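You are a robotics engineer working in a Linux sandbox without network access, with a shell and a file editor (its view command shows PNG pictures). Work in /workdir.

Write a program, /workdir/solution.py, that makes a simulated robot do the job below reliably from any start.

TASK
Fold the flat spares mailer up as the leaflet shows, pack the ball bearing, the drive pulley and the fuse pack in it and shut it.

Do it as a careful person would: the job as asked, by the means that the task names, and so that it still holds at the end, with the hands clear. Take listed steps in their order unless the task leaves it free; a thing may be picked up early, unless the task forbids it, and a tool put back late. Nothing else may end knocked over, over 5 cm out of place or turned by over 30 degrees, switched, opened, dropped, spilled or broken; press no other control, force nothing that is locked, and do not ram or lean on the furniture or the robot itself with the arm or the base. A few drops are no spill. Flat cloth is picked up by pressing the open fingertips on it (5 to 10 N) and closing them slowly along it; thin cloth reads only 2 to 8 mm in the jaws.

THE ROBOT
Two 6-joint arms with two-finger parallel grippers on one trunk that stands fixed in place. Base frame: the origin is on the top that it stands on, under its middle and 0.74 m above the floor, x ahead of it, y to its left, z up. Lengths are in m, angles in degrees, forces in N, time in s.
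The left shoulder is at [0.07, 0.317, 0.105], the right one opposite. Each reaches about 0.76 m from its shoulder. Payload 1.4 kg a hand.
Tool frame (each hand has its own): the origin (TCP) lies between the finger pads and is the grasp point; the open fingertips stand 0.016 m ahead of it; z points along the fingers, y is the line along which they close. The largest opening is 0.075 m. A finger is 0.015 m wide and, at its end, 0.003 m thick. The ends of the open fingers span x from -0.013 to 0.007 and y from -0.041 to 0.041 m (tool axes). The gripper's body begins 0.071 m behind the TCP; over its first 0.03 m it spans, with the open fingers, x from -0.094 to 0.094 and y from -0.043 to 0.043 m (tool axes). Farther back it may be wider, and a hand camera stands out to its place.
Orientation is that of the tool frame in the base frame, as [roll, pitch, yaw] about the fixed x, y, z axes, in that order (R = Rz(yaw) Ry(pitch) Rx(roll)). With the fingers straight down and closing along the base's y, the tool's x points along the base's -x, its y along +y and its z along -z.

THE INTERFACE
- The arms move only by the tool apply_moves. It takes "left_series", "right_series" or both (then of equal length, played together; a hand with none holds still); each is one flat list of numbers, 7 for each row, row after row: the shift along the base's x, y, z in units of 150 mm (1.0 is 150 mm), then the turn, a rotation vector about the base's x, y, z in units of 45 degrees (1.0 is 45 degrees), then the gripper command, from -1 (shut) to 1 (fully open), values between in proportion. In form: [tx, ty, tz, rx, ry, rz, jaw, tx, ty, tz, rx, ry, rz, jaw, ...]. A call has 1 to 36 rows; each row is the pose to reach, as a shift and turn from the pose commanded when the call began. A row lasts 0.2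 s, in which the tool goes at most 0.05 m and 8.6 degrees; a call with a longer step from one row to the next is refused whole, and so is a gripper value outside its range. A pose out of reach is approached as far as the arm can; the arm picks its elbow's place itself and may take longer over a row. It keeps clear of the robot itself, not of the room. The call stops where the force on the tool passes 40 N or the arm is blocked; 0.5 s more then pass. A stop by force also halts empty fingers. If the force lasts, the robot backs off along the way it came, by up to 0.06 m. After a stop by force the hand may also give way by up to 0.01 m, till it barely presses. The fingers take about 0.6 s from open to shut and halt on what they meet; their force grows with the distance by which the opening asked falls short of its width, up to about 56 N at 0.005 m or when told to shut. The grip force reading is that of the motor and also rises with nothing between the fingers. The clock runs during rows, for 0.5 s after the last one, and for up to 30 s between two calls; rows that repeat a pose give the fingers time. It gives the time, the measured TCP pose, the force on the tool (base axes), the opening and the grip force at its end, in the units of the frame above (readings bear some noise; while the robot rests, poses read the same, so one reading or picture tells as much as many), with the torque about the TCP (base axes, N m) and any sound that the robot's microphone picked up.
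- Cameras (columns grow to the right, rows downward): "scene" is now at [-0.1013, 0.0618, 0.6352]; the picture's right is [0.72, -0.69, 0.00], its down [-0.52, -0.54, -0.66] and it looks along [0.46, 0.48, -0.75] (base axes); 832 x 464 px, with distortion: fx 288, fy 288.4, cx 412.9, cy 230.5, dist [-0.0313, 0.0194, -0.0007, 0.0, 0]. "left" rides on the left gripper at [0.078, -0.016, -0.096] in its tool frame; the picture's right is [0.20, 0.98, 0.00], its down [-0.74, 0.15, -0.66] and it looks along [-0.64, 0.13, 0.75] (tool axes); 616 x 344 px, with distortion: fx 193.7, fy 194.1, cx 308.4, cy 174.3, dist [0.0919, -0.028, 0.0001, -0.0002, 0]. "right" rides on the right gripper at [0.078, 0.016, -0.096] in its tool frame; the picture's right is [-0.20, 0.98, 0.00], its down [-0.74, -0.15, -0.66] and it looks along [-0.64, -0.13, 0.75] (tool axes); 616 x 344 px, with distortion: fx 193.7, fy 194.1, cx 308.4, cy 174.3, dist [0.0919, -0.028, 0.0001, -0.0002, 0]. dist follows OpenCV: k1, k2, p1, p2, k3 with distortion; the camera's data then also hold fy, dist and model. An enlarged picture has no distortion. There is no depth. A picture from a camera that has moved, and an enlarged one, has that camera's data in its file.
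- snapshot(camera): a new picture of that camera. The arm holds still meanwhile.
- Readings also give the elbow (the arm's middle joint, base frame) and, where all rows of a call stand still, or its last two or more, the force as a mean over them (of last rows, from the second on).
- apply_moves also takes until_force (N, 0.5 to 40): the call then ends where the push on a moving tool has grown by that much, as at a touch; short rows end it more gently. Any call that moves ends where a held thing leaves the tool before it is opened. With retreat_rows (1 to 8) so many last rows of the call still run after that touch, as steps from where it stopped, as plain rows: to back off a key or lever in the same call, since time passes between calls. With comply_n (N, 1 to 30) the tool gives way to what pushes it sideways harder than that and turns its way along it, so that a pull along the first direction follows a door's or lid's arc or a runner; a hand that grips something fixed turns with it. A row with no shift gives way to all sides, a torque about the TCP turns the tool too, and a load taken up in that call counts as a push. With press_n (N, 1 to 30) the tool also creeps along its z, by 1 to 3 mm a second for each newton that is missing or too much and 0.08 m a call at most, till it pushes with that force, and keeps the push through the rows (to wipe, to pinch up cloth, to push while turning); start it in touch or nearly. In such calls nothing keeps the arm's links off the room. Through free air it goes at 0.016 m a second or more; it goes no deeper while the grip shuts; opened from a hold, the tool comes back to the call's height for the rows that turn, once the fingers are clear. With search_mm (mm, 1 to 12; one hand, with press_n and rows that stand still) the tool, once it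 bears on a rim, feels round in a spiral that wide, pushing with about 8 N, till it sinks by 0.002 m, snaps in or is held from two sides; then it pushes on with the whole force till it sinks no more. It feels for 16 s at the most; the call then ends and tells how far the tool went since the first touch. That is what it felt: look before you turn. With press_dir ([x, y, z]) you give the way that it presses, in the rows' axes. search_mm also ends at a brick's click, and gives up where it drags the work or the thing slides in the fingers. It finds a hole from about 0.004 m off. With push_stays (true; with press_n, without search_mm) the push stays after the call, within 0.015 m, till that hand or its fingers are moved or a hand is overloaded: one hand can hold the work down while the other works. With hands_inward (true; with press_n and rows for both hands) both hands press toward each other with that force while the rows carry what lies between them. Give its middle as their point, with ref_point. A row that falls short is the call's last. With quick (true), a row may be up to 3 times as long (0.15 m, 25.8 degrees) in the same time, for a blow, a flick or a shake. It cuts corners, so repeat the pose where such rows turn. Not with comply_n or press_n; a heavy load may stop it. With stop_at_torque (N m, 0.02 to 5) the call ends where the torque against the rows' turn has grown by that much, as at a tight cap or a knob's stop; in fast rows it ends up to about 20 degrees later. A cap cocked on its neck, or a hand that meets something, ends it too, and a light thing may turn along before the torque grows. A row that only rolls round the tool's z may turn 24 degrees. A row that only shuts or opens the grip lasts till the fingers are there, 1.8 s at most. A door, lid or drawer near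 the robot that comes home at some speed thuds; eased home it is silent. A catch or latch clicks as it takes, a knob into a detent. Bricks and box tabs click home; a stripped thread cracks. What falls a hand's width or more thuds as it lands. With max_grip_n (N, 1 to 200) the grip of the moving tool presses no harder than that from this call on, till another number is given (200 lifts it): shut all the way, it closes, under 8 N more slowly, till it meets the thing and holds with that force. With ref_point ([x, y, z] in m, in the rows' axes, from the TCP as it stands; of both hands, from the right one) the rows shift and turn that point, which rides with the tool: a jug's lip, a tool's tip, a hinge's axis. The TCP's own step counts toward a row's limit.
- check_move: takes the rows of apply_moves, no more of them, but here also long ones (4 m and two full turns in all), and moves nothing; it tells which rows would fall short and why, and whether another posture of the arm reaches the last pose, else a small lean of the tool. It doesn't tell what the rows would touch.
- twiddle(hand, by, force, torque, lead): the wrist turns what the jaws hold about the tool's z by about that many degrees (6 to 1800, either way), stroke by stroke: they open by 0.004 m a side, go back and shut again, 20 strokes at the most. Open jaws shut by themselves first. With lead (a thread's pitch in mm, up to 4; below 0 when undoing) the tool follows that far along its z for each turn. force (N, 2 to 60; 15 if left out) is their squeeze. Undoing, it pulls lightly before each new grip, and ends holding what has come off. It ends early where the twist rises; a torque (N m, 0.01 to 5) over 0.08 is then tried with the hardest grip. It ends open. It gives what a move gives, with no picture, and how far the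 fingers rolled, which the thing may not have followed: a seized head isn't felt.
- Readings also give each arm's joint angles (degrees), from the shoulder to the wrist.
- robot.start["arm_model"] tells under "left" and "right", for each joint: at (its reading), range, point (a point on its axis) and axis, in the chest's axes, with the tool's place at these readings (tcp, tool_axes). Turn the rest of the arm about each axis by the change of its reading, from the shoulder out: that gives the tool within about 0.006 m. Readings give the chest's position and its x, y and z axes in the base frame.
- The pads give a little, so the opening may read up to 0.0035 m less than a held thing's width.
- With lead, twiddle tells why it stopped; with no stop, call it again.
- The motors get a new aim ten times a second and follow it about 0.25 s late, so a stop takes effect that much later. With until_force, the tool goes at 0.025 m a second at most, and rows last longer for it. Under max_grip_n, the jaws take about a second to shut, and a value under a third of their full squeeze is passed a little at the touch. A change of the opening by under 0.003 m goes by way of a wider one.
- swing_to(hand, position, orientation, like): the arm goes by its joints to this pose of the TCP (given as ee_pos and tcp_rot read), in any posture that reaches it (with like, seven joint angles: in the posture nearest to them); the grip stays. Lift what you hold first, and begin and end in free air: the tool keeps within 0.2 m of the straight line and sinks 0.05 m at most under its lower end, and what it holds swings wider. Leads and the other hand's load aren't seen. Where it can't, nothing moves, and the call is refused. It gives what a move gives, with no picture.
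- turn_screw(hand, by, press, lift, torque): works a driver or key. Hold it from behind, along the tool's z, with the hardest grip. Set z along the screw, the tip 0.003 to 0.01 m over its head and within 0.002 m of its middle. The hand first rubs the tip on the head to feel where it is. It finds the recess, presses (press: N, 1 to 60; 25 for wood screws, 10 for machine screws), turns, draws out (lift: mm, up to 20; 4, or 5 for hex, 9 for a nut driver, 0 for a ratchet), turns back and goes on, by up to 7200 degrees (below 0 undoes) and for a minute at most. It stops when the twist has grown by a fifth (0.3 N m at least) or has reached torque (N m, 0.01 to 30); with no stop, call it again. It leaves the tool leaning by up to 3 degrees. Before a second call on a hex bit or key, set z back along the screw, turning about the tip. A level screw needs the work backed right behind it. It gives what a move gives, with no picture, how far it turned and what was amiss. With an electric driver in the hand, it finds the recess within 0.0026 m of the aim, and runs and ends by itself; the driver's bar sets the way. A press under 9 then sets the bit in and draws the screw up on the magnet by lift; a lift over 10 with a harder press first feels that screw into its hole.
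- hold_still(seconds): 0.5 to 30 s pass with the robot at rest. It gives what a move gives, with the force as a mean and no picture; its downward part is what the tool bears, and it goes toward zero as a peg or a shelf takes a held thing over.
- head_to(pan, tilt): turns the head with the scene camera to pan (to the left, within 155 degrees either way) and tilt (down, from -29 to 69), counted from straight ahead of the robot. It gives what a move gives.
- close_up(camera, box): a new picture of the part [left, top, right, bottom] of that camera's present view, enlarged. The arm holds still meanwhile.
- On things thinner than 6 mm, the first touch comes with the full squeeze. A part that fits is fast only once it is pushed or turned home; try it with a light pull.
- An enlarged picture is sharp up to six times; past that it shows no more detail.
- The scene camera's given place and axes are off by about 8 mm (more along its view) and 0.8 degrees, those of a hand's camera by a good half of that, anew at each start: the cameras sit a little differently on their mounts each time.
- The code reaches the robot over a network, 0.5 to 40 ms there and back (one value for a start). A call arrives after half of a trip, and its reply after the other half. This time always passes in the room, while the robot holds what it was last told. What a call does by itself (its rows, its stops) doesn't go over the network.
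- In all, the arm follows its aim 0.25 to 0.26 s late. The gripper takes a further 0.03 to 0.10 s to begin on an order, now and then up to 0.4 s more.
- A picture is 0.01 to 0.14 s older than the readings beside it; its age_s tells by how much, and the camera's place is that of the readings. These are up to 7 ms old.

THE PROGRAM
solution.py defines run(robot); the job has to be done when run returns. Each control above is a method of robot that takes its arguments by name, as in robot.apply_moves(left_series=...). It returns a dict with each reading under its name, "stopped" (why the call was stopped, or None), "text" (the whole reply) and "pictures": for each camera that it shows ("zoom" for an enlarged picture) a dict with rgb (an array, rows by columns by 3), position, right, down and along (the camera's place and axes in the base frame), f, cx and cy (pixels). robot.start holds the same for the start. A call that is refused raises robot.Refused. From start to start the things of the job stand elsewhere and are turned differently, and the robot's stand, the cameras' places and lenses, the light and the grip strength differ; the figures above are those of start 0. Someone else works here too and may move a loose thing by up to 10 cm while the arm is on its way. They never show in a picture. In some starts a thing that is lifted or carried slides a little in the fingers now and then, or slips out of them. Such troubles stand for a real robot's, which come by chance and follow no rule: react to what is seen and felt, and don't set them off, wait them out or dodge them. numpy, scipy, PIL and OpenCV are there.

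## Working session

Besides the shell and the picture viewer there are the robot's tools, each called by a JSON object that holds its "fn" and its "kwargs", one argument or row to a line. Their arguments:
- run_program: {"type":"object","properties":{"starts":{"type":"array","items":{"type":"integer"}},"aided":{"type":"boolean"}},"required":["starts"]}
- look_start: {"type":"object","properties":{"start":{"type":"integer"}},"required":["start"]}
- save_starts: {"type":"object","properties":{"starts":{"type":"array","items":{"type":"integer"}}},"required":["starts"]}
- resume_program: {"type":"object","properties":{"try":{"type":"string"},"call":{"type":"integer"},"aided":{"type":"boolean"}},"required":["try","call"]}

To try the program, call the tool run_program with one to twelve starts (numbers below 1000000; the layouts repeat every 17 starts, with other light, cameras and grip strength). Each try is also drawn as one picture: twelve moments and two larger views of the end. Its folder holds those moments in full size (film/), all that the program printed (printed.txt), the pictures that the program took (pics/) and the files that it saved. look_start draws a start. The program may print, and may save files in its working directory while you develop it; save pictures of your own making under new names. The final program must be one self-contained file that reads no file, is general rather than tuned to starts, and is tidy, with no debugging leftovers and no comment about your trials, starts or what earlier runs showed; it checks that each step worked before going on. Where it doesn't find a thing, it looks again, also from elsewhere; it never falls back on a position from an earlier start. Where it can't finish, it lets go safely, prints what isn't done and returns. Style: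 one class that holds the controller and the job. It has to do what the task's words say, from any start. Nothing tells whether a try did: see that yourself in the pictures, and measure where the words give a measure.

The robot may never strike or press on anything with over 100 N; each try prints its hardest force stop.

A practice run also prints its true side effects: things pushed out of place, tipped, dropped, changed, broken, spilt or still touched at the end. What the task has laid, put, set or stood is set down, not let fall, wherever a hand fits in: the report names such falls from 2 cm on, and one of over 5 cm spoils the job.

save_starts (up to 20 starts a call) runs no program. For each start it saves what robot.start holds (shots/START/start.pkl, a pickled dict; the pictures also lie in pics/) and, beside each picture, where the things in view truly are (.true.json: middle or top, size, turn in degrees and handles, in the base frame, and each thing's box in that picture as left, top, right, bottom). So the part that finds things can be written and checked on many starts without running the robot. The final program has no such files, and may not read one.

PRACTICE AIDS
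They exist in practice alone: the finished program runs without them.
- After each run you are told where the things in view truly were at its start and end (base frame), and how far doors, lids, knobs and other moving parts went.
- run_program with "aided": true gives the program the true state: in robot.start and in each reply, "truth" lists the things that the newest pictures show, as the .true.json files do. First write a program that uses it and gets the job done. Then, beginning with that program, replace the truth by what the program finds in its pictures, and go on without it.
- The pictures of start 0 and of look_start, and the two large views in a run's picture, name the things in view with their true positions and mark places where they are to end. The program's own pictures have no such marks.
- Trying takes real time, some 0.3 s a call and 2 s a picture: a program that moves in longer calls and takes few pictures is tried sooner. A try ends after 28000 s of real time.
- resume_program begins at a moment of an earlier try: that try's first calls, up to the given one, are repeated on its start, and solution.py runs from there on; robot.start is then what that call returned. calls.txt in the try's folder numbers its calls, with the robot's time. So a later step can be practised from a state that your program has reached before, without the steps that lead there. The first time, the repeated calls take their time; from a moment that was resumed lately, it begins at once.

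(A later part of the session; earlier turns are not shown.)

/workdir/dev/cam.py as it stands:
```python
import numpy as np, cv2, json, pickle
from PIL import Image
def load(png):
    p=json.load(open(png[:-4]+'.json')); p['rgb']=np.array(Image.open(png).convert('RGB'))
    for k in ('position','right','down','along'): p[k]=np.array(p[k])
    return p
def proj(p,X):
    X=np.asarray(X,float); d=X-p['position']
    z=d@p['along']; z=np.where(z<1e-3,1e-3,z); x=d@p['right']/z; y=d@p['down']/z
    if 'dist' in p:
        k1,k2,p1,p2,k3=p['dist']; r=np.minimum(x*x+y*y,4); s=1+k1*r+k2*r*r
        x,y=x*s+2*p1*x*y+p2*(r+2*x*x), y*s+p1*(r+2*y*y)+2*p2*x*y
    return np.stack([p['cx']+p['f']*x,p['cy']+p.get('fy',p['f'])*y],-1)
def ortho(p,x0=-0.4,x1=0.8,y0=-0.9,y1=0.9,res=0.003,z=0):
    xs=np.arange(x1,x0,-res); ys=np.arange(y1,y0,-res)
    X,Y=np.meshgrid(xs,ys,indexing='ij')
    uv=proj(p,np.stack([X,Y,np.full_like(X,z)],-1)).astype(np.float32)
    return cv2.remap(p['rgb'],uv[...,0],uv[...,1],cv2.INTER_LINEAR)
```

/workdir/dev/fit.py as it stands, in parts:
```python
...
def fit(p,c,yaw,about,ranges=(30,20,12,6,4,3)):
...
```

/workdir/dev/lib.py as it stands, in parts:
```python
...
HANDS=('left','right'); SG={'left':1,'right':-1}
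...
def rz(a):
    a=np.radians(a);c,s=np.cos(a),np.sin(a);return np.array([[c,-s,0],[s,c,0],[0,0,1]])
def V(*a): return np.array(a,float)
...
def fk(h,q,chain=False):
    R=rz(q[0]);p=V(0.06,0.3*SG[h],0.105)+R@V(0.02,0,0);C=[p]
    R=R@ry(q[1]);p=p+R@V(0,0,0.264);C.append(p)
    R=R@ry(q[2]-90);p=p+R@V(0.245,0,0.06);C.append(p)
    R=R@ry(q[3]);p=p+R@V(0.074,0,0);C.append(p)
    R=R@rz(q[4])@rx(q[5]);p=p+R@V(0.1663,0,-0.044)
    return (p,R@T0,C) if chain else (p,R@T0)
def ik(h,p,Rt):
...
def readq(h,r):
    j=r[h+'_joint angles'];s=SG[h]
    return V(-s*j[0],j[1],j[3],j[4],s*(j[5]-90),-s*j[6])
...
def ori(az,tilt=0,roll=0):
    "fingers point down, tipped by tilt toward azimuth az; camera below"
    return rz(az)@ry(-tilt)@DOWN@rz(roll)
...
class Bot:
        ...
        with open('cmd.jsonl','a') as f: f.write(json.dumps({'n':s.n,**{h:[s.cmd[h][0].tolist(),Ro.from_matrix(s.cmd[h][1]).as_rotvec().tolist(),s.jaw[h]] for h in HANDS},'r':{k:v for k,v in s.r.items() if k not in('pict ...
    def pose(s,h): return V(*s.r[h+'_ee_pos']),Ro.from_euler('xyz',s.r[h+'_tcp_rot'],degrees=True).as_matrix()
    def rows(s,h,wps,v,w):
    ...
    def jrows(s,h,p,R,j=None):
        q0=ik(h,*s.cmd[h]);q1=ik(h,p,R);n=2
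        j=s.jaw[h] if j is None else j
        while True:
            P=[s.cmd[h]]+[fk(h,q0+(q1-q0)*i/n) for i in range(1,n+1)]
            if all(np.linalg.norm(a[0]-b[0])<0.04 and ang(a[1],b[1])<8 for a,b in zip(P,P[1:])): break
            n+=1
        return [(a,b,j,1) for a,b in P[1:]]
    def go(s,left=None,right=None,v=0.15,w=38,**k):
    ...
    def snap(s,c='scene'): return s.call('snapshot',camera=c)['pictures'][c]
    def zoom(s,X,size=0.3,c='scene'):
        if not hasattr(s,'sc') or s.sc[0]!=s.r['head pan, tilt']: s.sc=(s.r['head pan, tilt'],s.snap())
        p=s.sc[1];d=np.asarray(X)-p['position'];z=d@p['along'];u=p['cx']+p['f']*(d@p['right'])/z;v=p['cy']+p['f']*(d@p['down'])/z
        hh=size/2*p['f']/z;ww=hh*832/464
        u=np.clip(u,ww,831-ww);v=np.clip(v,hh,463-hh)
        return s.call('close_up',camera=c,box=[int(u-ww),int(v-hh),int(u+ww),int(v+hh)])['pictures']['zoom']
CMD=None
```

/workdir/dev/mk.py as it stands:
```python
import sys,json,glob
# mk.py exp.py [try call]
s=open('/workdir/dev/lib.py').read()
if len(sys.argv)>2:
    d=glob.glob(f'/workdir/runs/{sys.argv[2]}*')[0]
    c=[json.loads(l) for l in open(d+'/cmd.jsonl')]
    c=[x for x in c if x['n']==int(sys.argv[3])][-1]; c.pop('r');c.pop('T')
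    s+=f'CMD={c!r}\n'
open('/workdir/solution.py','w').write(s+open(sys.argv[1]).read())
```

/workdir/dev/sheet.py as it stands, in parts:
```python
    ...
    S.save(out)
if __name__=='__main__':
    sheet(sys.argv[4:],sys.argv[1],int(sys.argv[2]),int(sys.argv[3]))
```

View /workdir/view/a.png

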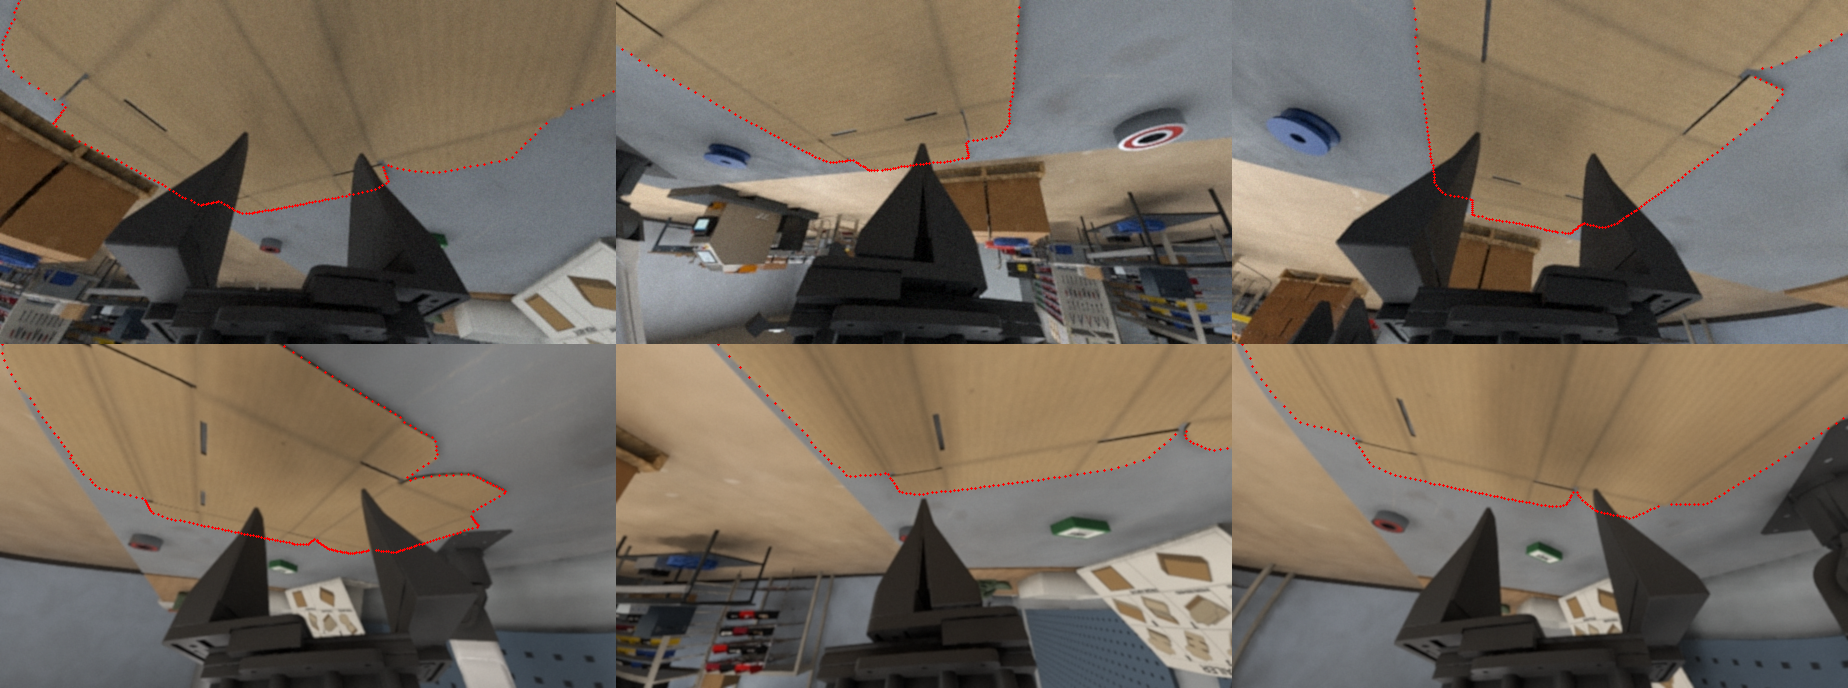

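```bash
cd /workdir && cat > dev/cal1.py <<'E'
import sys,glob; sys.path.insert(0,'dev')
from fit import *
import os
TP=json.load(open('dev/true_poses.json'))
np.set_printoptions(precision=2)
if not os.path.exists('dev/cal1.pkl'):
  D={}
  for s in (11,4,10):
    c=V(*TP[s][:2],0);yaw=TP[s][2]
    L=[json.loads(l) for l in open(f'runs/005_start{s}/cmd.jsonl')]
    for h,n0 in (('left',11),('right',54)):
        D[s,h]=[]
        for i,f in enumerate(sorted(glob.glob(f'runs/005_start{s}/pics/*{h}.png'))[1:]):
            p=load(f);l=[l for l in L if l['n']==n0+3*i][0];r=l['r'];tcp=V(*r[h+'_ee_pos']);R=Ro.from_euler('xyz',r[h+'_tcp_rot'],degrees=True).as_matrix();q=ik(h,tcp,R)
            x,n,e,u=fit(p,c,yaw,tcp);dq=q-ik(h,V(*l[h][0]),Ro.from_rotvec(l[h][1]).as_matrix())
            D[s,h].append((q,dq,tcp+x[:3],Ro.from_rotvec(x[3:]).as_matrix()@R,n))
  pickle.dump(D,open('dev/cal1.pkl','wb'))
D=pickle.load(open('dev/cal1.pkl','rb'))
def grav(h,q):
    def U(q):
        p,R,C=fk(h,q,True);return 9.81*(1.4*(C[0][2]+C[1][2])/2+1.0*(C[1][2]+C[2][2])/2+0.45*(C[2][2]*.2+.8*C[3][2])+1.0*(p+R@V(-0.044,0,-0.11))[2])
    return np.array([-(U(q+d*0.01)-U(q-d*0.01))/np.radians(0.02) for d in np.eye(6)])
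if __name__=='__main__':
 for k,d in D.items():
    h=k[1];G=[grav(h,a[0]) for a in d]
    for mode in ('off','flex','bl_dir','bl_grav','gain'):
        def res(x):
            o=[]
            for (q,dq,p,R,n),g in zip(d,G):
                ex={'off':0,'flex':g/V(1,5,5,1,1,1),'bl_dir':np.tanh(dq*5),'bl_grav':np.where(np.arange(6)==0,np.tanh(dq*5),np.tanh(g*30)+(np.arange(6)==5)*np.tanh(dq*5)),'gain':(q-np.mean([a[0] for a in d],0))/50}[mode]
                pp,RR=fk(h,q+x[:6]+x[12:]*ex);pp=pp+RR@x[6:9]/1e3;RR=RR@Ro.from_rotvec(np.radians(x[9:12])).as_matrix()
                o+=[*(pp-p)*1e3,*np.degrees(Ro.from_matrix(RR@R.T).as_rotvec())*3]
            return np.append(o,x/np.repeat([3,3,5,.5,1,1],3))
        r=least_squares(res,np.zeros(18),loss='soft_l1');e=r.fun[:-18].reshape(-1,6)
        print(k,mode,np.sqrt((e**2).mean(0))/[1,1,1,3,3,3],r.x[:9] if mode=='off' else r.x[12:])
E
python3 dev/cal1.py
```

```text
(11, 'left') off [1.97 1.86 2.29 0.18 0.47 0.32] [-0.01  0.15  0.39 -0.62  0.4  -2.83 -3.56  2.82 -2.1 ]
(11, 'left') flex [1.79 1.49 2.3  0.3  0.45 0.31] [ 0.    0.12 -0.21  1.17  0.17  0.  ]
(11, 'left') bl_dir [1.02 1.8  2.27 0.22 0.46 0.32] [0.23 0.11 0.18 0.11 0.05 0.02]
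(11, 'left') bl_grav [1.09 2.11 2.27 0.17 0.47 0.32] [ 0.24  0.02  0.04 -0.01  0.01  0.03]
(11, 'left') gain [1.43 1.2  2.28 0.25 0.45 0.37] [-0.63 -0.82 -0.98 -1.03 -0.41  0.07]
(11, 'right') off [1.59 1.2  0.78 0.23 0.28 0.31] [ 0.4   0.4  -0.08 -0.33 -1.58 -2.59  6.83  1.03 -1.74]
(11, 'right') flex [1.6  1.18 0.76 0.24 0.26 0.31] [0.   0.02 0.19 0.17 0.86 0.  ]
(11, 'right') bl_dir [0.93 0.9  0.76 0.24 0.24 0.27] [ 0.26 -0.07 -0.13 -0.01  0.2  -0.06]
(11, 'right') bl_grav [1.21 0.89 0.82 0.24 0.24 0.28] [ 0.22  0.03 -0.   -0.02  0.19 -0.06]
(11, 'right') gain [1.32 0.73 0.79 0.25 0.24 0.28] [-0.96  0.21  0.13 -0.03 -1.23  0.06]
(4, 'left') off [1.74 5.54 4.12 0.3  0.41 0.35] [ 2.04  1.73 -1.3   3.57  1.45  3.04 -5.26 -1.67  5.44]
(4, 'left') flex [1.13 4.81 2.65 0.6  0.5  0.35] [-0.   -0.92  1.53  1.95 -0.69  0.  ]
(4, 'left') bl_dir [1.68 4.65 3.85 0.42 0.42 0.18] [ 0.18 -0.06 -0.1   0.48  0.24  0.21]
(4, 'left') bl_grav [1.73 5.07 4.14 0.34 0.37 0.21] [ 0.18  0.16 -0.11  0.25 -0.3   0.25]
(4, 'left') gain [1.66 3.92 2.66 0.58 0.47 0.43] [-1.04 -0.53  1.32 -1.45  0.19 -0.05]
(4, 'right') off [1.39 1.37 0.91 0.27 0.22 0.28] [ 0.33  0.24  0.62 -1.12 -0.89 -1.3  -9.47 -0.88  1.87]
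(4, 'right') flex [1.42 1.26 0.91 0.25 0.2  0.28] [-0.    0.06  0.1   0.53  0.74  0.  ]
(4, 'right') bl_dir [0.61 1.32 0.92 0.27 0.19 0.13] [ 0.22  0.02  0.03 -0.11  0.11  0.07]
(4, 'right') bl_grav [0.7  1.27 0.91 0.28 0.22 0.13] [ 0.22  0.01  0.07 -0.1   0.1   0.07]
(4, 'right') gain [1.21 0.94 1.05 0.26 0.21 0.19] [-0.14 -0.89 -0.8  -0.59 -0.77 -0.2 ]
(10, 'left') off [0.82 1.93 0.92 0.33 0.21 0.4 ] [ 0.44 -0.32  1.44 -1.38 -0.39 -1.24 -0.29  0.78 -9.94]
(10, 'left') flex [0.93 1.83 0.88 0.3  0.17 0.38] [ 0.    0.13 -0.16 -0.21  1.02  0.  ]
(10, 'left') bl_dir [0.99 1.39 0.91 0.33 0.2  0.21] [ 0.29 -0.12 -0.06 -0.06  0.04  0.21]
(10, 'left') bl_grav [0.99 1.26 0.97 0.33 0.21 0.21] [ 0.28 -0.05  0.1  -0.08  0.19  0.19]
(10, 'left') gain [0.88 1.58 0.85 0.3  0.17 0.29] [-0.72  0.51  0.26  0.26 -0.76 -0.07]
(10, 'right') off [1.96 2.38 3.49 0.38 0.24 0.39] [-0.14  1.13 -0.28  1.39 -1.22  0.31  1.22  3.07 -2.83]
(10, 'right') flex [1.87 2.29 3.09 0.39 0.24 0.39] [-0.   -0.71 -0.06  0.29  0.14  0.  ]
(10, 'right') bl_dir [1.58 2.44 2.65 0.41 0.25 0.34] [ 0.24  0.31  0.25  0.12  0.02 -0.01]
(10, 'right') bl_grav [1.78 2.36 3.46 0.38 0.25 0.34] [ 0.24  0.1  -0.04  0.15  0.02 -0.02]
(10, 'right') gain [1.73 1.66 3.14 0.39 0.24 0.46] [-0.83 -1.38 -0.45 -0.05 -0.07  0.06]
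```

```bash
cd /workdir && cat > dev/cal2.py <<'E'
from cal1 import *
for k,d in D.items():
    h=k[1];G=[grav(h,a[0]) for a in d]
    for mode in ('t','tr','tf'):
        def res(x):
            o=[]
            for (q,dq,p,R,n),g in zip(d,G):
                ex=np.tanh(dq*5)*V(.23,0,0,0,0,0)+x[18]*np.tanh(g*30)+(x[19:22]@np.eye(6)[1:4])*g*(mode=='tf')
                pp,RR=fk(h,q+x[:6]+ex);pp=pp+RR@x[6:9]/1e3;RR=RR@Ro.from_rotvec(np.radians(x[9:12])).as_matrix()
                if mode=='tr':
                    Rb=Ro.from_rotvec(np.radians(x[15:18])).as_matrix();o0=V(0.06,.3*SG[h],0);pp=Rb@(pp-o0)+o0;RR=Rb@RR
                pp=pp+x[12:15]/1e3
                o+=[*(pp-p)*1e3,*np.degrees(Ro.from_matrix(RR@R.T).as_rotvec())*3]
            return np.append(o,.6*x/np.append(np.repeat([3,3,5,.5,20,1],3),[1,1,1,1]))
        r=least_squares(res,np.zeros(22),loss='soft_l1');e=r.fun[:-22].reshape(-1,6)
        print(k,mode,np.sqrt((e**2).mean(0))/[1,1,1,3,3,3],r.x[:15] if mode=='t' else r.x[15:])
E
PYTHONPATH=dev python3 dev/cal2.py
```

```text
Traceback (most recent call last):
  File "/workdir/dev/cal2.py", line 1, in <module>
    from cal1 import *
  File "/workdir/dev/cal1.py", line 2, in <module>
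    from fit import *
  File "/workdir/dev/fit.py", line 1, in <module>
    from cam import *
  File "/workdir/dev/cam.py", line 1, in <module>
    import numpy as np, cv2, json, pickle
ModuleNotFoundError: No module named 'cv2'
```

```bash
cd /workdir && python3 dev/cal2.py
```

```text
(11, 'left') t [1.04 1.55 2.4  0.2  0.48 0.32] [  0.35   0.03  -2.16   2.02   0.31  -2.48  -3.98   2.97  -5.06  -0.79  -0.39  -0.08  -2.06  -1.46 -14.74]
(11, 'left') tr [1.09 1.38 1.87 0.21 0.54 0.33] [ 1.   -0.22  0.06 -0.    0.    0.    0.  ]
(11, 'left') tf [1.   1.35 1.88 0.31 0.49 0.32] [ 0.   -0.    0.    0.02  0.11 -1.02  1.79]
(11, 'right') t [1.08 0.92 0.81 0.25 0.22 0.27] [ 0.14 -0.14 -0.05 -0.33 -1.54 -2.91  6.03  0.86 -2.45 -0.3  -0.36 -0.08 -1.3   2.86 -1.78]
(11, 'right') tr [0.96 0.88 0.85 0.19 0.19 0.26] [-0.19 -0.62  0.01  0.2   0.    0.    0.  ]
(11, 'right') tf [0.98 0.8  0.76 0.29 0.17 0.27] [ 0.   -0.    0.    0.25  0.08  0.19  0.47]
(4, 'left') t [1.69 1.65 1.99 0.35 0.32 0.27] [  0.53  -1.13  -1.82   7.29   1.53   1.48  -5.64  -1.26  -1.46   0.11  -0.04   0.05  15.1   -5.55 -22.09]
(4, 'left') tr [1.64 1.53 1.35 0.41 0.26 0.28] [-0.2  -1.25  0.03  0.1   0.    0.    0.  ]
(4, 'left') tf [1.68 1.68 1.85 0.29 0.32 0.27] [-0.   -0.    0.   -0.04  0.04  0.71 -0.29]
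(4, 'right') t [0.7  0.87 0.91 0.26 0.22 0.14] [  0.36   0.09  -0.12  -0.45  -0.9   -1.35 -10.77  -1.05  -1.08  -0.13  -0.34  -0.03  -0.57   0.03  -6.9 ]
(4, 'right') tr [0.66 0.89 0.46 0.17 0.2  0.15] [ 0.33 -0.85  0.03  0.04  0.    0.    0.  ]
(4, 'right') tf [0.73 0.87 0.9  0.24 0.21 0.14] [0.   0.   0.   0.09 0.01 0.05 0.55]
(10, 'left') t [0.91 1.31 0.89 0.33 0.21 0.29] [ 0.52 -0.52  1.   -1.39 -0.43 -1.12 -0.31  0.82 -7.1  -0.57 -0.45 -0.04 -1.01  0.23  1.94]
(10, 'left') tr [0.76 1.12 0.77 0.29 0.2  0.28] [ 0.25 -1.07  0.08  0.2   0.    0.    0.  ]
(10, 'left') tf [1.   1.22 0.85 0.32 0.19 0.3 ] [ 0.   -0.    0.    0.21  0.02 -0.45  0.15]
(10, 'right') t [1.66 1.67 3.07 0.38 0.21 0.34] [  0.29  -0.53  -0.65   3.48  -1.32   0.71   1.05   2.77  -7.48  -0.05  -0.63  -0.     6.61   6.22 -17.13]
(10, 'right') tr [1.55 1.58 1.41 0.41 0.22 0.28] [-1.32 -1.29 -0.   -0.05  0.    0.    0.  ]
(10, 'right') tf [1.62 1.67 3.05 0.38 0.21 0.34] [-0.   -0.   -0.    0.01 -0.04 -0.12  0.22]
```

```bash
cd /workdir
cat >> dev/lib.py <<'E'
FR=V(0.4,1.1,1.0,0.75,0.68,0.68); TIP=V(0,0,0.016)
class Bot2(Bot):
    "tip-based, friction compensated"
    def __init__(s,robot,cmd=None):
        s.qd={h:readq(h,robot.start) for h in HANDS};s.sd={h:np.zeros(6) for h in HANDS};s.bias={h:np.zeros(6) for h in HANDS}
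        super().__init__(robot,cmd)
        if cmd:
            for h in HANDS: s.qd[h],s.sd[h],s.bias[h]=map(np.array,cmd['x'][h])
    def log(s):
        with open('cmd.jsonl','a') as f: f.write(json.dumps({'n':s.n,'x':{h:[s.qd[h].tolist(),s.sd[h].tolist(),s.bias[h].tolist()] for h in HANDS},**{h:[s.cmd[h][0].tolist(),Ro.from_matrix(s.cmd[h][1]).as_rotvec().tolist(),s.jaw[h]] for h in HANDS},'r':{k:v for k,v in s.r.items() if k not in('pictures','text','truth')},'T':s.T})+'\n')
    def tip(s,h): p,R=s.pose(h);return p+R@TIP
    def des(s,h): p,R=fk(h,s.qd[h]);return p+R@TIP,R
    def mv(s,left=None,right=None,v=0.12,w=30,joint=False,**k):
        out={}
        for h,wps in (('left',left),('right',right)):
            if not wps: continue
            c=s.cmd[h]
            if joint:
                s.cmd[h]=fk(h,s.qd[h]);wp=wps[0];q0=s.qd[h];q1=ik(h,wp[0]-wp[1]@TIP,wp[1]);n=int(len(s.jrows(h,wp[0]-wp[1]@TIP,wp[1]))*1.4)+1
                Q=[(q0+(q1-q0)*i/n,wp[2] if len(wp)>2 else s.jaw[h]) for i in range(1,n+1)]
            else:
                s.cmd[h]=s.des(h);Q=[(ik(h,p-R@TIP,R),j) for p,R,j in s.rows(h,wps,v,w)]
            s.cmd[h]=c;out[h]=[]
            for q,j in Q:
                s.sd[h]=np.clip(s.sd[h]+np.clip((q-s.qd[h])/0.15,-1,1),-1,1);s.qd[h]=q
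                out[h].append((*fk(h,q+FR*s.sd[h]+s.bias[h]),j,1))
        r=s.go(**out,**k)
        if r['stopped']:
            for h in out: s.qd[h]=ik(h,*s.pose(h));s.sd[h]*=0;s.bias[h]*=0
            s.log()
        return r
    def frame(s,c,yaw): s.c=V(c[0],c[1],0);s.yaw=yaw
    def B(s,x,y,z): return s.c+rz(s.yaw)@V(x,y,z)/1e3
    def Bi(s,p): return rz(-s.yaw)@(p-s.c)*1e3
    def sb(s,tag='',hands=HANDS):
        o=f'[{s.n}] {tag}'
        for h in hands: o+=f' {h[0]}:{np.round(s.Bi(s.tip(h)),1)} F{np.round(rz(-s.yaw)@s.r[h+"_force"]).astype(int)}'
        m=s.T['flat spares mailer']
        o+=f' box{np.round(s.Bi(V(*m["centre"]))).astype(int)},{m["yaw"]:.0f},{m["tilt"]} '+' '.join(''.join(w[0] for w in k.split())+f'={t["now"]:.0f}' for k,t in sorted(s.T.items()) if 'now' in t and abs(t['now'])>0.5)
        print(o)
E
cat > dev/e4.py <<'E'
def run(robot):
    b=Bot2(robot,CMD);b.frame((0.339,0.046),49.3);B=b.B;yaw=b.yaw
    b.mv(left=[(B(20,20,40),ori(yaw-120,25),0)],right=[(B(-150,0,40),ori(yaw,15,-90),0)],joint=True);b.sb()
    b.mv(left=[(B(20,20,10),)],right=[(B(-150,0,10),)]);b.sb()
    for z in (6,3,0,-3,-6):
        b.mv(left=[(B(20,20,z),)],right=[(B(-150,0,z),)]);b.sb(z)
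    z0=b.Bi(b.tip('right'))[2]
    b.mv(left=[(B(20,20,-12),)],right=[(B(-150,0,z0+5),),(B(-150,0,z0),)],v=0.02);b.sb()
    for x,z in ((-146,0),(-142,0),(-138,0),(-134,0),(-134,5),(-133,10),(-131,15),(-126,20),(-118,25),(-108,30),(-95,35),(-85,35),(-120,35)):
        b.mv(right=[(B(x,0,z0+z),)],v=0.02);b.sb((x,z),['right'])
        if z in(10,30): b.zoom(B(-120,0,0),0.15);b.snap()
E
python3 dev/mk.py dev/e4.py
```

```text
(no output)
```

{"fn": "run_program", "kwargs": {
  "starts": [11],
  "aided": true
}}

```text
start 11: the program ran to its end; ended at 26 s after 26 calls; force stops 0; side effects: kit box is still touched; picture: runs/006_start11/film.png
truly, at the start (base frame, m): flat spares mailer middle [0.339, 0.046, 0.002], turned 49.0 degrees; ball bearing middle [0.626, 0.148, 0.009], turned -39.0 degrees; flat spares mailer inside top [0.337, 0.047, 0.003], turned 49.0 degrees; drive pulley middle [0.221, -0.181, 0.009], turned -166.0 degrees; fuse pack middle [0.43, 0.354, 0.009], turned -70.0 degrees; flat spares mailer right back ear middle [0.343, 0.194, 0.002], turned to 0.0 degrees (shut 90.0, open 0.0); flat spares mailer right lid wing middle [0.267, 0.246, 0.002], turned to 0.0 degrees (shut 90.0, open 0.0); flat spares mailer right side middle [0.414, 0.134, 0.002], turned to 0.0 degrees (shut 90.0, open 0.0); flat spares mailer left front ear middle [0.336, -0.103, 0.002], turned to -0.0 degrees (shut 90.0, open 0.0); flat spares mailer back wall middle [0.268, 0.107, 0.002], turned to -0.0 degrees (shut 90.0, open 0.0); flat spares mailer lid middle [0.201, 0.164, 0.002], turned to -0.0 degrees (shut 90.0, open 0.0); flat spares mailer right front ear middle [0.486, 0.072, 0.002], turned to -0.0 degrees (shut 90.0, open 0.0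); flat spares mailer inner wall middle [0.451, -0.05, 0.002], turned to -0.0 degrees (shut 90.0, open 0.0); flat spares mailer wall top middle [0.43, -0.032, 0.002], turned to -0.0 degrees (shut 90.0, open 0.0); flat spares mailer lid flap middle [0.137, 0.218, 0.002], turned to 0.0 degrees (shut 90.0, open 0.0); flat spares mailer front wall middle [0.409, -0.015, 0.002], turned to -0.0 degrees (shut 90.0, open 0.0)
truly, at the end (base frame, m): flat spares mailer middle [0.34, 0.045, 0.002], turned 49.0 degrees; ball bearing middle [0.626, 0.148, 0.009], turned -39.0 degrees; flat spares mailer inside top [0.338, 0.046, 0.003], turned 49.0 degrees; drive pulley middle [0.221, -0.181, 0.009], turned -166.0 degrees; fuse pack middle [0.43, 0.354, 0.009], turned -70.0 degrees; flat spares mailer left side middle [0.264, -0.043, 0.002], turned to 0.0 degrees (shut 90.0, open 0.0); flat spares mailer back wall middle [0.269, 0.105, 0.002], turned to 0.1 degrees (shut 90.0, open 0.0); flat spares mailer right side middle [0.415, 0.133, 0.002], turned to 0.1 degrees (shut 90.0, open 0.0); flat spares mailer left back ear middle [0.194, 0.017, 0.002], turned to 0.1 degrees (shut 90.0, open 0.0); flat spares mailer left front ear middle [0.337, -0.105, 0.002], turned to -0.0 degrees (shut 90.0, open 0.0); flat spares mailer right back ear middle [0.344, 0.193, 0.002], turned to 0.1 degrees (shut 90.0, open 0.0); flat spares mailer front wall middle [0.41, -0.016, 0.002], turned to -0.0 degrees (shut 90.0, open 0.0); flat spares mailer wall top middle [0.431, -0.034, 0.002], turned to -0.0 degrees (shut 90.0, open 0.0); flat spares mailer right front ear middle [0.487, 0.071, 0.002], turned to -0.0 degrees (shut 90.0, open 0.0); flat spares mailer lid middle [0.202, 0.163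, 0.002], turned to -0.0 degrees (shut 90.0, open 0.0); flat spares mailer right lid wing middle [0.268, 0.244, 0.002], turned to 0.0 degrees (shut 90.0, open 0.0)
truly, parts that move: flat spares mailer right back ear turns from 90 (shut) to 0 (open) degrees: 0 at the start, 0 to 0.1 on the way, 0.1 at the end; flat spares mailer right lid wing turns from 90 (shut) to 0 (open) degrees: 0 at the start, 0 to 0 on the way, 0 at the end; flat spares mailer right side turns from 90 (shut) to 0 (open) degrees: 0 at the start, 0 to 0.1 on the way, 0.1 at the end; flat spares mailer left front ear turns from 90 (shut) to 0 (open) degrees: -0 at the start, -0 to -0 on the way, -0 at the end; flat spares mailer back wall turns from 90 (shut) to 0 (open) degrees: -0 at the start, -0 to 0.1 on the way, 0.1 at the end; flat spares mailer lid turns from 90 (shut) to 0 (open) degrees: -0 at the start, -0 to -0 on the way, -0 at the end; flat spares mailer right front ear turns from 90 (shut) to 0 (open) degrees: -0 at the start, -0 to -0 on the way, -0 at the end; flat spares mailer inner wall turns from 90 (shut) to 0 (open) degrees: -0 at the start, -0 to -0 on the way, -0 at the end
[1]  l:[21.1 21.2 39.6] F[ 2 -6  2] r:[-152.3   -0.8   38.7] F[5 1 2] box[0 0 2],49,0 
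[2]  l:[20.  25.8  5.7] F[1 0 5] r:[-158.    -1.8    6.8] F[0 0 3] box[0 0 2],49,0 
[3] 6 l:[20.6 20.7  5.6] F[2 0 6] r:[-151.8   -0.3    3.1] F[0 0 3] box[0 0 2],49,0 
[4] 3 l:[20.4 20.7  5.4] F[ 1 -1  8] r:[-152.    -0.1    0.9] F[-1  0  4] box[0 0 2],49,0 
[5] 0 l:[20.4 20.7  5.1] F[ 2  0 10] r:[-151.5   -0.2   -0.1] F[1 0 6] box[0 0 2],49,0 
[6] -3 l:[20.1 20.5  5. ] F[ 2 -1 13] r:[-151.5   -0.2   -0.3] F[-1  2 10] box[0 0 2],49,0 
[7] -6 l:[20.1 20.6  4.8] F[ 2  1 15] r:[-151.4   -0.8   -0.4] F[-1  1 12] box[0 0 2],49,0 
[8]  l:[20.  20.4  4.5] F[ 1  3 18] r:[-150.6   -0.1   -0.1] F[1 1 8] box[0 0 2],49,0 
[9] (-146, 0) r:[-150.1   -1.4   -0.3] F[-9  0  6] box[0 0 2],49,0 
[10] (-142, 0) r:[-149.8   -1.5   -0. ] F[-10   2   5] box[0 0 2],49,0 
[11] (-138, 0) r:[-147.7   -1.7   -0.3] F[-10   2   6] box[0 0 2],49,0 
[12] (-134, 0) r:[-147.1   -1.8   -0.3] F[-11   1   6] box[0 0 2],49,0 
[13] (-134, 5) r:[-145.4   -2.9    0.7] F[-3  1 -4] box[0 0 2],49,0 
[14] (-133, 10) r:[-138.6   -1.7    8.8] F[ 0  2 -5] box[-1 -1  2],49,0 
[18] (-131, 15) r:[-131.1    0.1   15.2] F[-2  1 -4] box[-1 -1  2],49,0 
[19] (-126, 20) r:[-126.8   -0.4   18.1] F[-6  0 -1] box[-1 -1  2],49,0 
[20] (-118, 25) r:[-119.3   -1.2   22. ] F[-6  1 -1] box[-1 -1  2],49,0 
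[21] (-108, 30) r:[-109.2   -0.9   27.6] F[-7  0 -2] box[-1 -1  2],49,0 
[24] (-95, 35) r:[-96.9   0.5  32.7] F[-7  0 -2] box[-1 -1  2],49,0 
[25] (-85, 35) r:[-87.9  -0.4  31.6] F[-7  0 -2] box[-1 -1  2],49,0 
[26] (-120, 35) r:[-119.7   -0.9   33.5] F[ 6 -1  0] box[ 0 -1  2],49,0
```

```bash
cd /workdir && cat > dev/e5.py <<'E'
def run(robot):
    b=Bot2(robot,CMD);b.frame((0.339,0.046),49.3);B=b.B;yaw=b.yaw
    z0=-0.4
    for x,z in ((-130,0),(-126,0),(-122,0),(-118,0),(-118,3),(-118,6),(-120,10),(-122,15),(-122,20),(-118,25),(-108,30),(-95,35),(-85,35),(-120,35)):
        b.mv(right=[(B(x,0,z0+z),)],v=0.02);b.sb((x,z),['right'])
        if z in(10,30): b.snap('right');b.snap()
E
python3 dev/mk.py dev/e5.py 006 12
```

```text
(no output)
```

{"fn": "resume_program", "kwargs": {
  "try": "006_start11",
  "call": 12,
  "aided": true
}}

```text
start 11: the program ran to its end; ended at 30 s after 18 calls; force stops 0; side effects: kit box is still touched; picture: runs/007_start11/film.png
truly, at the start (base frame, m): flat spares mailer middle [0.339, 0.046, 0.002], turned 49.0 degrees; ball bearing middle [0.626, 0.148, 0.009], turned -39.0 degrees; flat spares mailer inside top [0.337, 0.047, 0.003], turned 49.0 degrees; drive pulley middle [0.221, -0.181, 0.009], turned -166.0 degrees; fuse pack middle [0.43, 0.354, 0.009], turned -70.0 degrees; flat spares mailer right back ear middle [0.343, 0.194, 0.002], turned to 0.0 degrees (shut 90.0, open 0.0); flat spares mailer right lid wing middle [0.267, 0.246, 0.002], turned to 0.0 degrees (shut 90.0, open 0.0); flat spares mailer right side middle [0.414, 0.134, 0.002], turned to 0.0 degrees (shut 90.0, open 0.0); flat spares mailer left front ear middle [0.336, -0.103, 0.002], turned to -0.0 degrees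 (shut 90.0, open 0.0); flat spares mailer back wall middle [0.268, 0.107, 0.002], turned to -0.0 degrees (shut 90.0, open 0.0); flat spares mailer lid middle [0.201, 0.164, 0.002], turned to -0.0 degrees (shut 90.0, open 0.0); flat spares mailer right front ear middle [0.486, 0.072, 0.002], turned to -0.0 degrees (shut 90.0, open 0.0); flat spares mailer inner wall middle [0.451, -0.05, 0.002], turned to -0.0 degrees (shut 90.0, open 0.0); flat spares mailer wall top middle [0.43, -0.032, 0.002], turned to -0.0 degrees (shut 90.0, open 0.0); flat spares mailer lid flap middle [0.137, 0.218, 0.002], turned to 0.0 degrees (shut 90.0, open 0.0); flat spares mailer front wall middle [0.409, -0.015, 0.002], turned to -0.0 degrees (shut 90.0, open 0.0)
truly, at the end (base frame, m): flat spares mailer middle [0.34, 0.045, 0.002], turned 49.0 degrees; ball bearing middle [0.626, 0.148, 0.009], turned -39.0 degrees; flat spares mailer inside top [0.339, 0.046, 0.003], turned 49.0 degrees; drive pulley middle [0.221, -0.181, 0.009], turned -166.0 degrees; fuse pack middle [0.43, 0.354, 0.009], turned -70.0 degrees; flat spares mailer left side middle [0.265, -0.043, 0.002], turned to 1.3 degrees (shut 90.0, open 0.0); flat spares mailer back wall middle [0.269, 0.105, 0.002], turned to 0.1 degrees (shut 90.0, open 0.0); flat spares mailer right side middle [0.415, 0.133, 0.002], turned to 0.1 degrees (shut 90.0, open 0.0); flat spares mailer left back ear middle [0.194, 0.017, 0.002], turned to 0.0 degrees (shut 90.0, open 0.0); flat spares mailer left front ear middle [0.337, -0.105, 0.002], turned to -0.0 degrees (shut 90.0, open 0.0); flat spares mailer right back ear middle [0.344, 0.193, 0.002], turned to 0.1 degrees (shut 90.0, open 0.0); flat spares mailer front wall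 middle [0.411, -0.016, 0.002], turned to -0.0 degrees (shut 90.0, open 0.0); flat spares mailer wall top middle [0.432, -0.034, 0.002], turned to -0.0 degrees (shut 90.0, open 0.0); flat spares mailer right front ear middle [0.487, 0.071, 0.002], turned to -0.0 degrees (shut 90.0, open 0.0); flat spares mailer lid middle [0.202, 0.162, 0.002], turned to -0.0 degrees (shut 90.0, open 0.0); flat spares mailer right lid wing middle [0.268, 0.244, 0.002], turned to 0.0 degrees (shut 90.0, open 0.0)
truly, parts that move: flat spares mailer right back ear turns from 90 (shut) to 0 (open) degrees: 0 at the start, 0 to 0.1 on the way, 0.1 at the end; flat spares mailer right lid wing turns from 90 (shut) to 0 (open) degrees: 0 at the start, 0 to 0 on the way, 0 at the end; flat spares mailer right side turns from 90 (shut) to 0 (open) degrees: 0 at the start, 0 to 0.1 on the way, 0.1 at the end; flat spares mailer left front ear turns from 90 (shut) to 0 (open) degrees: -0 at the start, -0 to -0 on the way, -0 at the end; flat spares mailer back wall turns from 90 (shut) to 0 (open) degrees: -0 at the start, -0 to 0.1 on the way, 0.1 at the end; flat spares mailer lid turns from 90 (shut) to 0 (open) degrees: -0 at the start, -0 to -0 on the way, -0 at the end; flat spares mailer right front ear turns from 90 (shut) to 0 (open) degrees: -0 at the start, -0 to -0 on the way, -0 at the end; flat spares mailer inner wall turns from 90 (shut) to 0 (open) degrees: -0 at the start, -0 to -0 on the way, -0 at the end
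[13] (-130, 0) r:[-145.6   -1.7   -0.4] F[-12   1   7] box[-1 -1  2],49,0 
[14] (-126, 0) r:[-145.6   -1.6   -0.4] F[-12   1   6] box[-1 -1  2],49,0 
[15] (-122, 0) r:[-145.5   -1.8   -0.4] F[-12   3   8] box[-1 -1  2],49,0 
[16] (-118, 0) r:[-145.4   -1.8   -0.4] F[-13   2   9] box[-1 -1  2],49,0 
[17] (-118, 3) r:[-145.3   -1.9    0. ] F[-10   3   3] box[-1 -1  2],49,0 
[18] (-118, 6) r:[-144.8   -2.1    0.5] F[-7  2 -2] box[-1 -1  2],49,0 
[19] (-120, 10) r:[-144.9   -2.3    0.9] F[-4  1 -4] box[-1 -1  2],49,0 
[22] (-122, 15) r:[-145.    -1.9    4. ] F[-3  1 -5] box[-1 -1  2],49,0 ls=2
[23] (-122, 20) r:[-128.1    1.5   16.9] F[-1  0 -3] box[-1 -1  2],49,0 ls=1
[24] (-118, 25) r:[-118.7    2.7   22.1] F[-6  0 -1] box[ 0 -1  2],49,0 ls=1
[25] (-108, 30) r:[-109.3    2.1   27.1] F[-7  0 -1] box[ 0 -1  2],49,0 ls=1
[28] (-95, 35) r:[-96.7   1.1  31.6] F[-7  0 -2] box[ 0 -1  2],49,0 ls=1
[29] (-85, 35) r:[-87.9   1.3  31.6] F[-7  0 -2] box[ 0 -1  2],49,0 ls=1
[30] (-120, 35) r:[-121.    -1.9   33.3] F[ 6 -1  2] box[ 0 -1  2],49,0 ls=1
```

```bash
cd /workdir && cat >> dev/lib.py <<'E'
def jac(h,q,pt=TIP):
    p,R=fk(h,q);J=np.zeros((6,6))
    for i in range(6):
        p1,R1=fk(h,q+np.eye(6)[i]*0.01);J[:,i]=np.append(p1+R1@pt-p-R@pt,Ro.from_matrix(R1@R.T).as_rotvec())/np.radians(0.01)
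    return J
E
python3 - <<'E'
import sys,glob; sys.path.insert(0,'dev')
from lib import *
for run in ('005_start4','005_start10','006_start11','007_start11'):
  for h in HANDS:
    A=[];T=[]
    for l in map(json.loads,open(f'runs/{run}/cmd.jsonl')):
        r=l['r'];q=ik(h,V(*r[h+'_ee_pos']),Ro.from_euler('xyz',r[h+'_tcp_rot'],degrees=True).as_matrix());qc=ik(h,V(*l[h][0]),Ro.from_rotvec(l[h][1]).as_matrix())
        A.append(np.radians(q-qc));T.append(jac(h,q,V(0,0,0)).T@np.append(r[h+'_force'],r[h+'_moment']))
        if run[:3]=='007' and h=='right' and l['n']<24: print(l['n'],np.round(q-qc,2),np.round(T[-1],2))
    A=np.array(A);T=np.array(T);k=(A*T).sum(0)/(A*A).sum(0);print(run,h,np.round(k,1),np.round((T-A*k).std(0),2),np.round(T.std(0),2))
E
```

```text
005_start4 left [ 17.9  -0.9  98.2 -17.3   6.3   7. ] [0.22 0.64 0.49 0.95 0.14 0.11] [0.24 0.64 1.59 0.97 0.14 0.13]
005_start4 right [ 25.9 -34.2  98.4 -83.3   3.8   0.9] [0.3  0.47 1.07 0.93 0.12 0.19] [0.31 0.69 1.62 1.28 0.12 0.19]
005_start10 left [ 48.5 -62.6 125.7 -51.3   5.    3.2] [0.21 0.29 0.53 0.99 0.2  0.14] [0.34 0.71 1.9  1.21 0.2  0.14]
005_start10 right [ 84.6 -32.6  94.1 -91.1  12.2   0.9] [0.33 0.85 1.3  1.23 0.1  0.12] [0.39 0.98 1.8  1.48 0.14 0.12]
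006_start11 left [ 89.6 104.9  80.3  -3.4  13.   -3. ] [0.2  0.66 0.26 0.33 0.09 0.04] [0.19 1.4  0.77 0.29 0.09 0.04]
006_start11 right [ 30.9  32.3  91.6   8.8 -19.5  14.3] [0.23 1.05 0.54 1.05 0.23 0.22] [0.27 1.27 1.87 1.02 0.27 0.21]
007_start11 left [ 96.8 101.6  77.5  -1.4   9.9   0.8] [0.25 0.18 0.21 0.1  0.08 0.03] [0.23 0.17 0.22 0.1  0.08 0.03]
13 [ 0.42 -2.02  1.18  4.22  0.08  0.92] [ 0.53 -0.91  2.08  2.3   0.19  0.48]
14 [ 0.6  -2.04  1.06  5.06 -0.17  1.11] [ 0.4  -0.69  2.39  2.43  0.14  0.47]
15 [ 0.71 -1.97  0.81  5.95 -0.24  1.22] [ 0.87 -1.13  2.    2.41  0.38  0.52]
16 [ 0.81 -2.35  1.15  6.12 -0.19  1.43] [ 0.68 -1.26  2.21  2.68  0.28  0.57]
17 [ 0.67 -0.97  1.48  5.13  0.01  1.42] [0.91 0.09 2.56 2.19 0.56 0.48]
18 [0.43 0.42 1.74 4.5  0.33 1.33] [0.63 0.91 2.45 1.43 0.56 0.35]
19 [0.1  1.22 1.78 3.66 0.43 0.96] [0.21 1.21 2.08 0.89 0.42 0.25]
20 [0.1  1.22 1.78 3.66 0.43 0.96] [0.21 1.21 2.08 0.89 0.42 0.25]
21 [0.1  1.22 1.78 3.66 0.43 0.96] [0.21 1.21 2.08 0.89 0.42 0.25]
22 [-0.15  1.51  1.98  2.85  0.59  0.48] [0.17 1.46 2.   0.63 0.4  0.19]
23 [-0.2   0.97  1.31  0.17  0.64  0.17] [0.09 1.   1.08 0.3  0.31 0.13]
007_start11 right [46.1 17.5 85.4 19.  23.8 22.3] [0.19 0.69 0.57 1.   0.23 0.12] [0.29 0.88 1.07 0.93 0.17 0.2 ]
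```

```bash
cd /workdir
python3 - <<'E'
s=open('/workdir/dev/lib.py').read()
a=s.index("    def mv(s,left");b=s.index("    def frame(s,c,yaw)")
s=s[:a]+'''    def mv(s,left=None,right=None,v=0.1,w=30,joint=False,**k):
        "wps: dict(p,R,j,F,n)"
        out={}
        for h,wps in (('left',left),('right',right)):
            if not wps: continue
            if isinstance(wps,dict): wps=[wps]
            p,R=s.des(h);j=s.jaw[h];F=s.bias[h][:3].copy();Q=[];q=s.qd[h]
            for wp in wps:
                p1,R1,j1,F1=wp.get('p',p),wp.get('R',R),wp.get('j',j),np.asarray(wp.get('F',F),float)
                rv=Ro.from_matrix(R1@R.T).as_rotvec();q1=ik(h,p1-R1@TIP,R1)
                n=max(wp.get('n',1),int(np.ceil(max(np.linalg.norm(p1-p)/(wp.get('v',v)*0.2),np.degrees(np.linalg.norm(rv))/(w*0.2),abs(j1-j)/0.03,np.linalg.norm((F1-F)*V(1,1,.4))/2,joint*abs(q1-q).max()/6))))
                for i in range(1,n+1):
                    t=i/n;Ri=Ro.from_rotvec(rv*t).as_matrix()@R
                    Q.append((q+(q1-q)*t if joint else ik(h,p+(p1-p)*t-Ri@TIP,Ri),j+(j1-j)*t,F+(F1-F)*t))
                p,R,j,F,q=p1,R1,j1,F1,q1
            out[h]=[]
            for q,j,F in Q:
                s.sd[h]=np.clip(s.sd[h]+np.clip((q-s.qd[h])/0.15,-1,1),-1,1);s.qd[h]=q;s.bias[h][:3]=F
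                out[h].append((*fk(h,q+FR*s.sd[h]+np.degrees(jac(h,q)[:3].T@F/KP)),j,1))
        r=s.go(**out,**k)
        if r['stopped']:
            for h in out: s.qd[h]=ik(h,*s.pose(h));s.sd[h]*=0;s.bias[h]*=0
            s.log()
        return r
    def D(s,x,y,z): return rz(s.yaw)@V(x,y,z)
'''+s[b:]
s=s.replace("FR=V(0.4,1.1,1.0,0.75,0.68,0.68);","KP=V(80,80,80,10,10,10);W=dict;FR=0.8*V(0.4,1.1,1.0,0.75,0.68,0.68);")
open('/workdir/dev/lib.py','w').write(s)
E
cat > dev/e4.py <<'E'
def run(robot):
    b=Bot2(robot,CMD);b.frame((0.339,0.046),49.3);B=b.B;D=b.D;yaw=b.yaw
    R=ori(yaw,25,-90);j=0.05;o=R@V(0,j/2,0);o*=np.sign(o[2])
    b.mv(left=W(p=B(40,20,40),R=ori(yaw-120,15),j=0),right=W(p=B(-150,0,40)+o,R=R,j=j),joint=True);b.sb()
    b.mv(left=W(p=B(40,20,10)),right=W(p=B(-148,0,10)+o));b.sb(b.Bi(o+b.c))
    b.mv(left=W(p=B(40,20,4),F=D(0,0,-20)),right=W(p=B(-148,0,-5)+o),v=0.02);b.sb()
    z0=b.Bi(b.tip('right')-o)[2]
    b.snap()
    for x,z,f in ((-146,0,3),(-143,0,6),(-143,0,8),(-143,3,8),(-143,6,8),(-142,10,6),(-140,15,4),(-134,20,2),(-125,25,1),(-110,30,1),(-95,35,1),(-85,35,1),(-130,35,0)):
        b.mv(right=W(p=B(x,0,z0+z)+o,F=D(f,0,-2*(z==0))),v=0.02);b.sb((x,z),['right'])
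        if z in(10,30): b.snap('right');b.snap()
E
python3 dev/mk.py dev/e4.py
```

```text
(no output)
```

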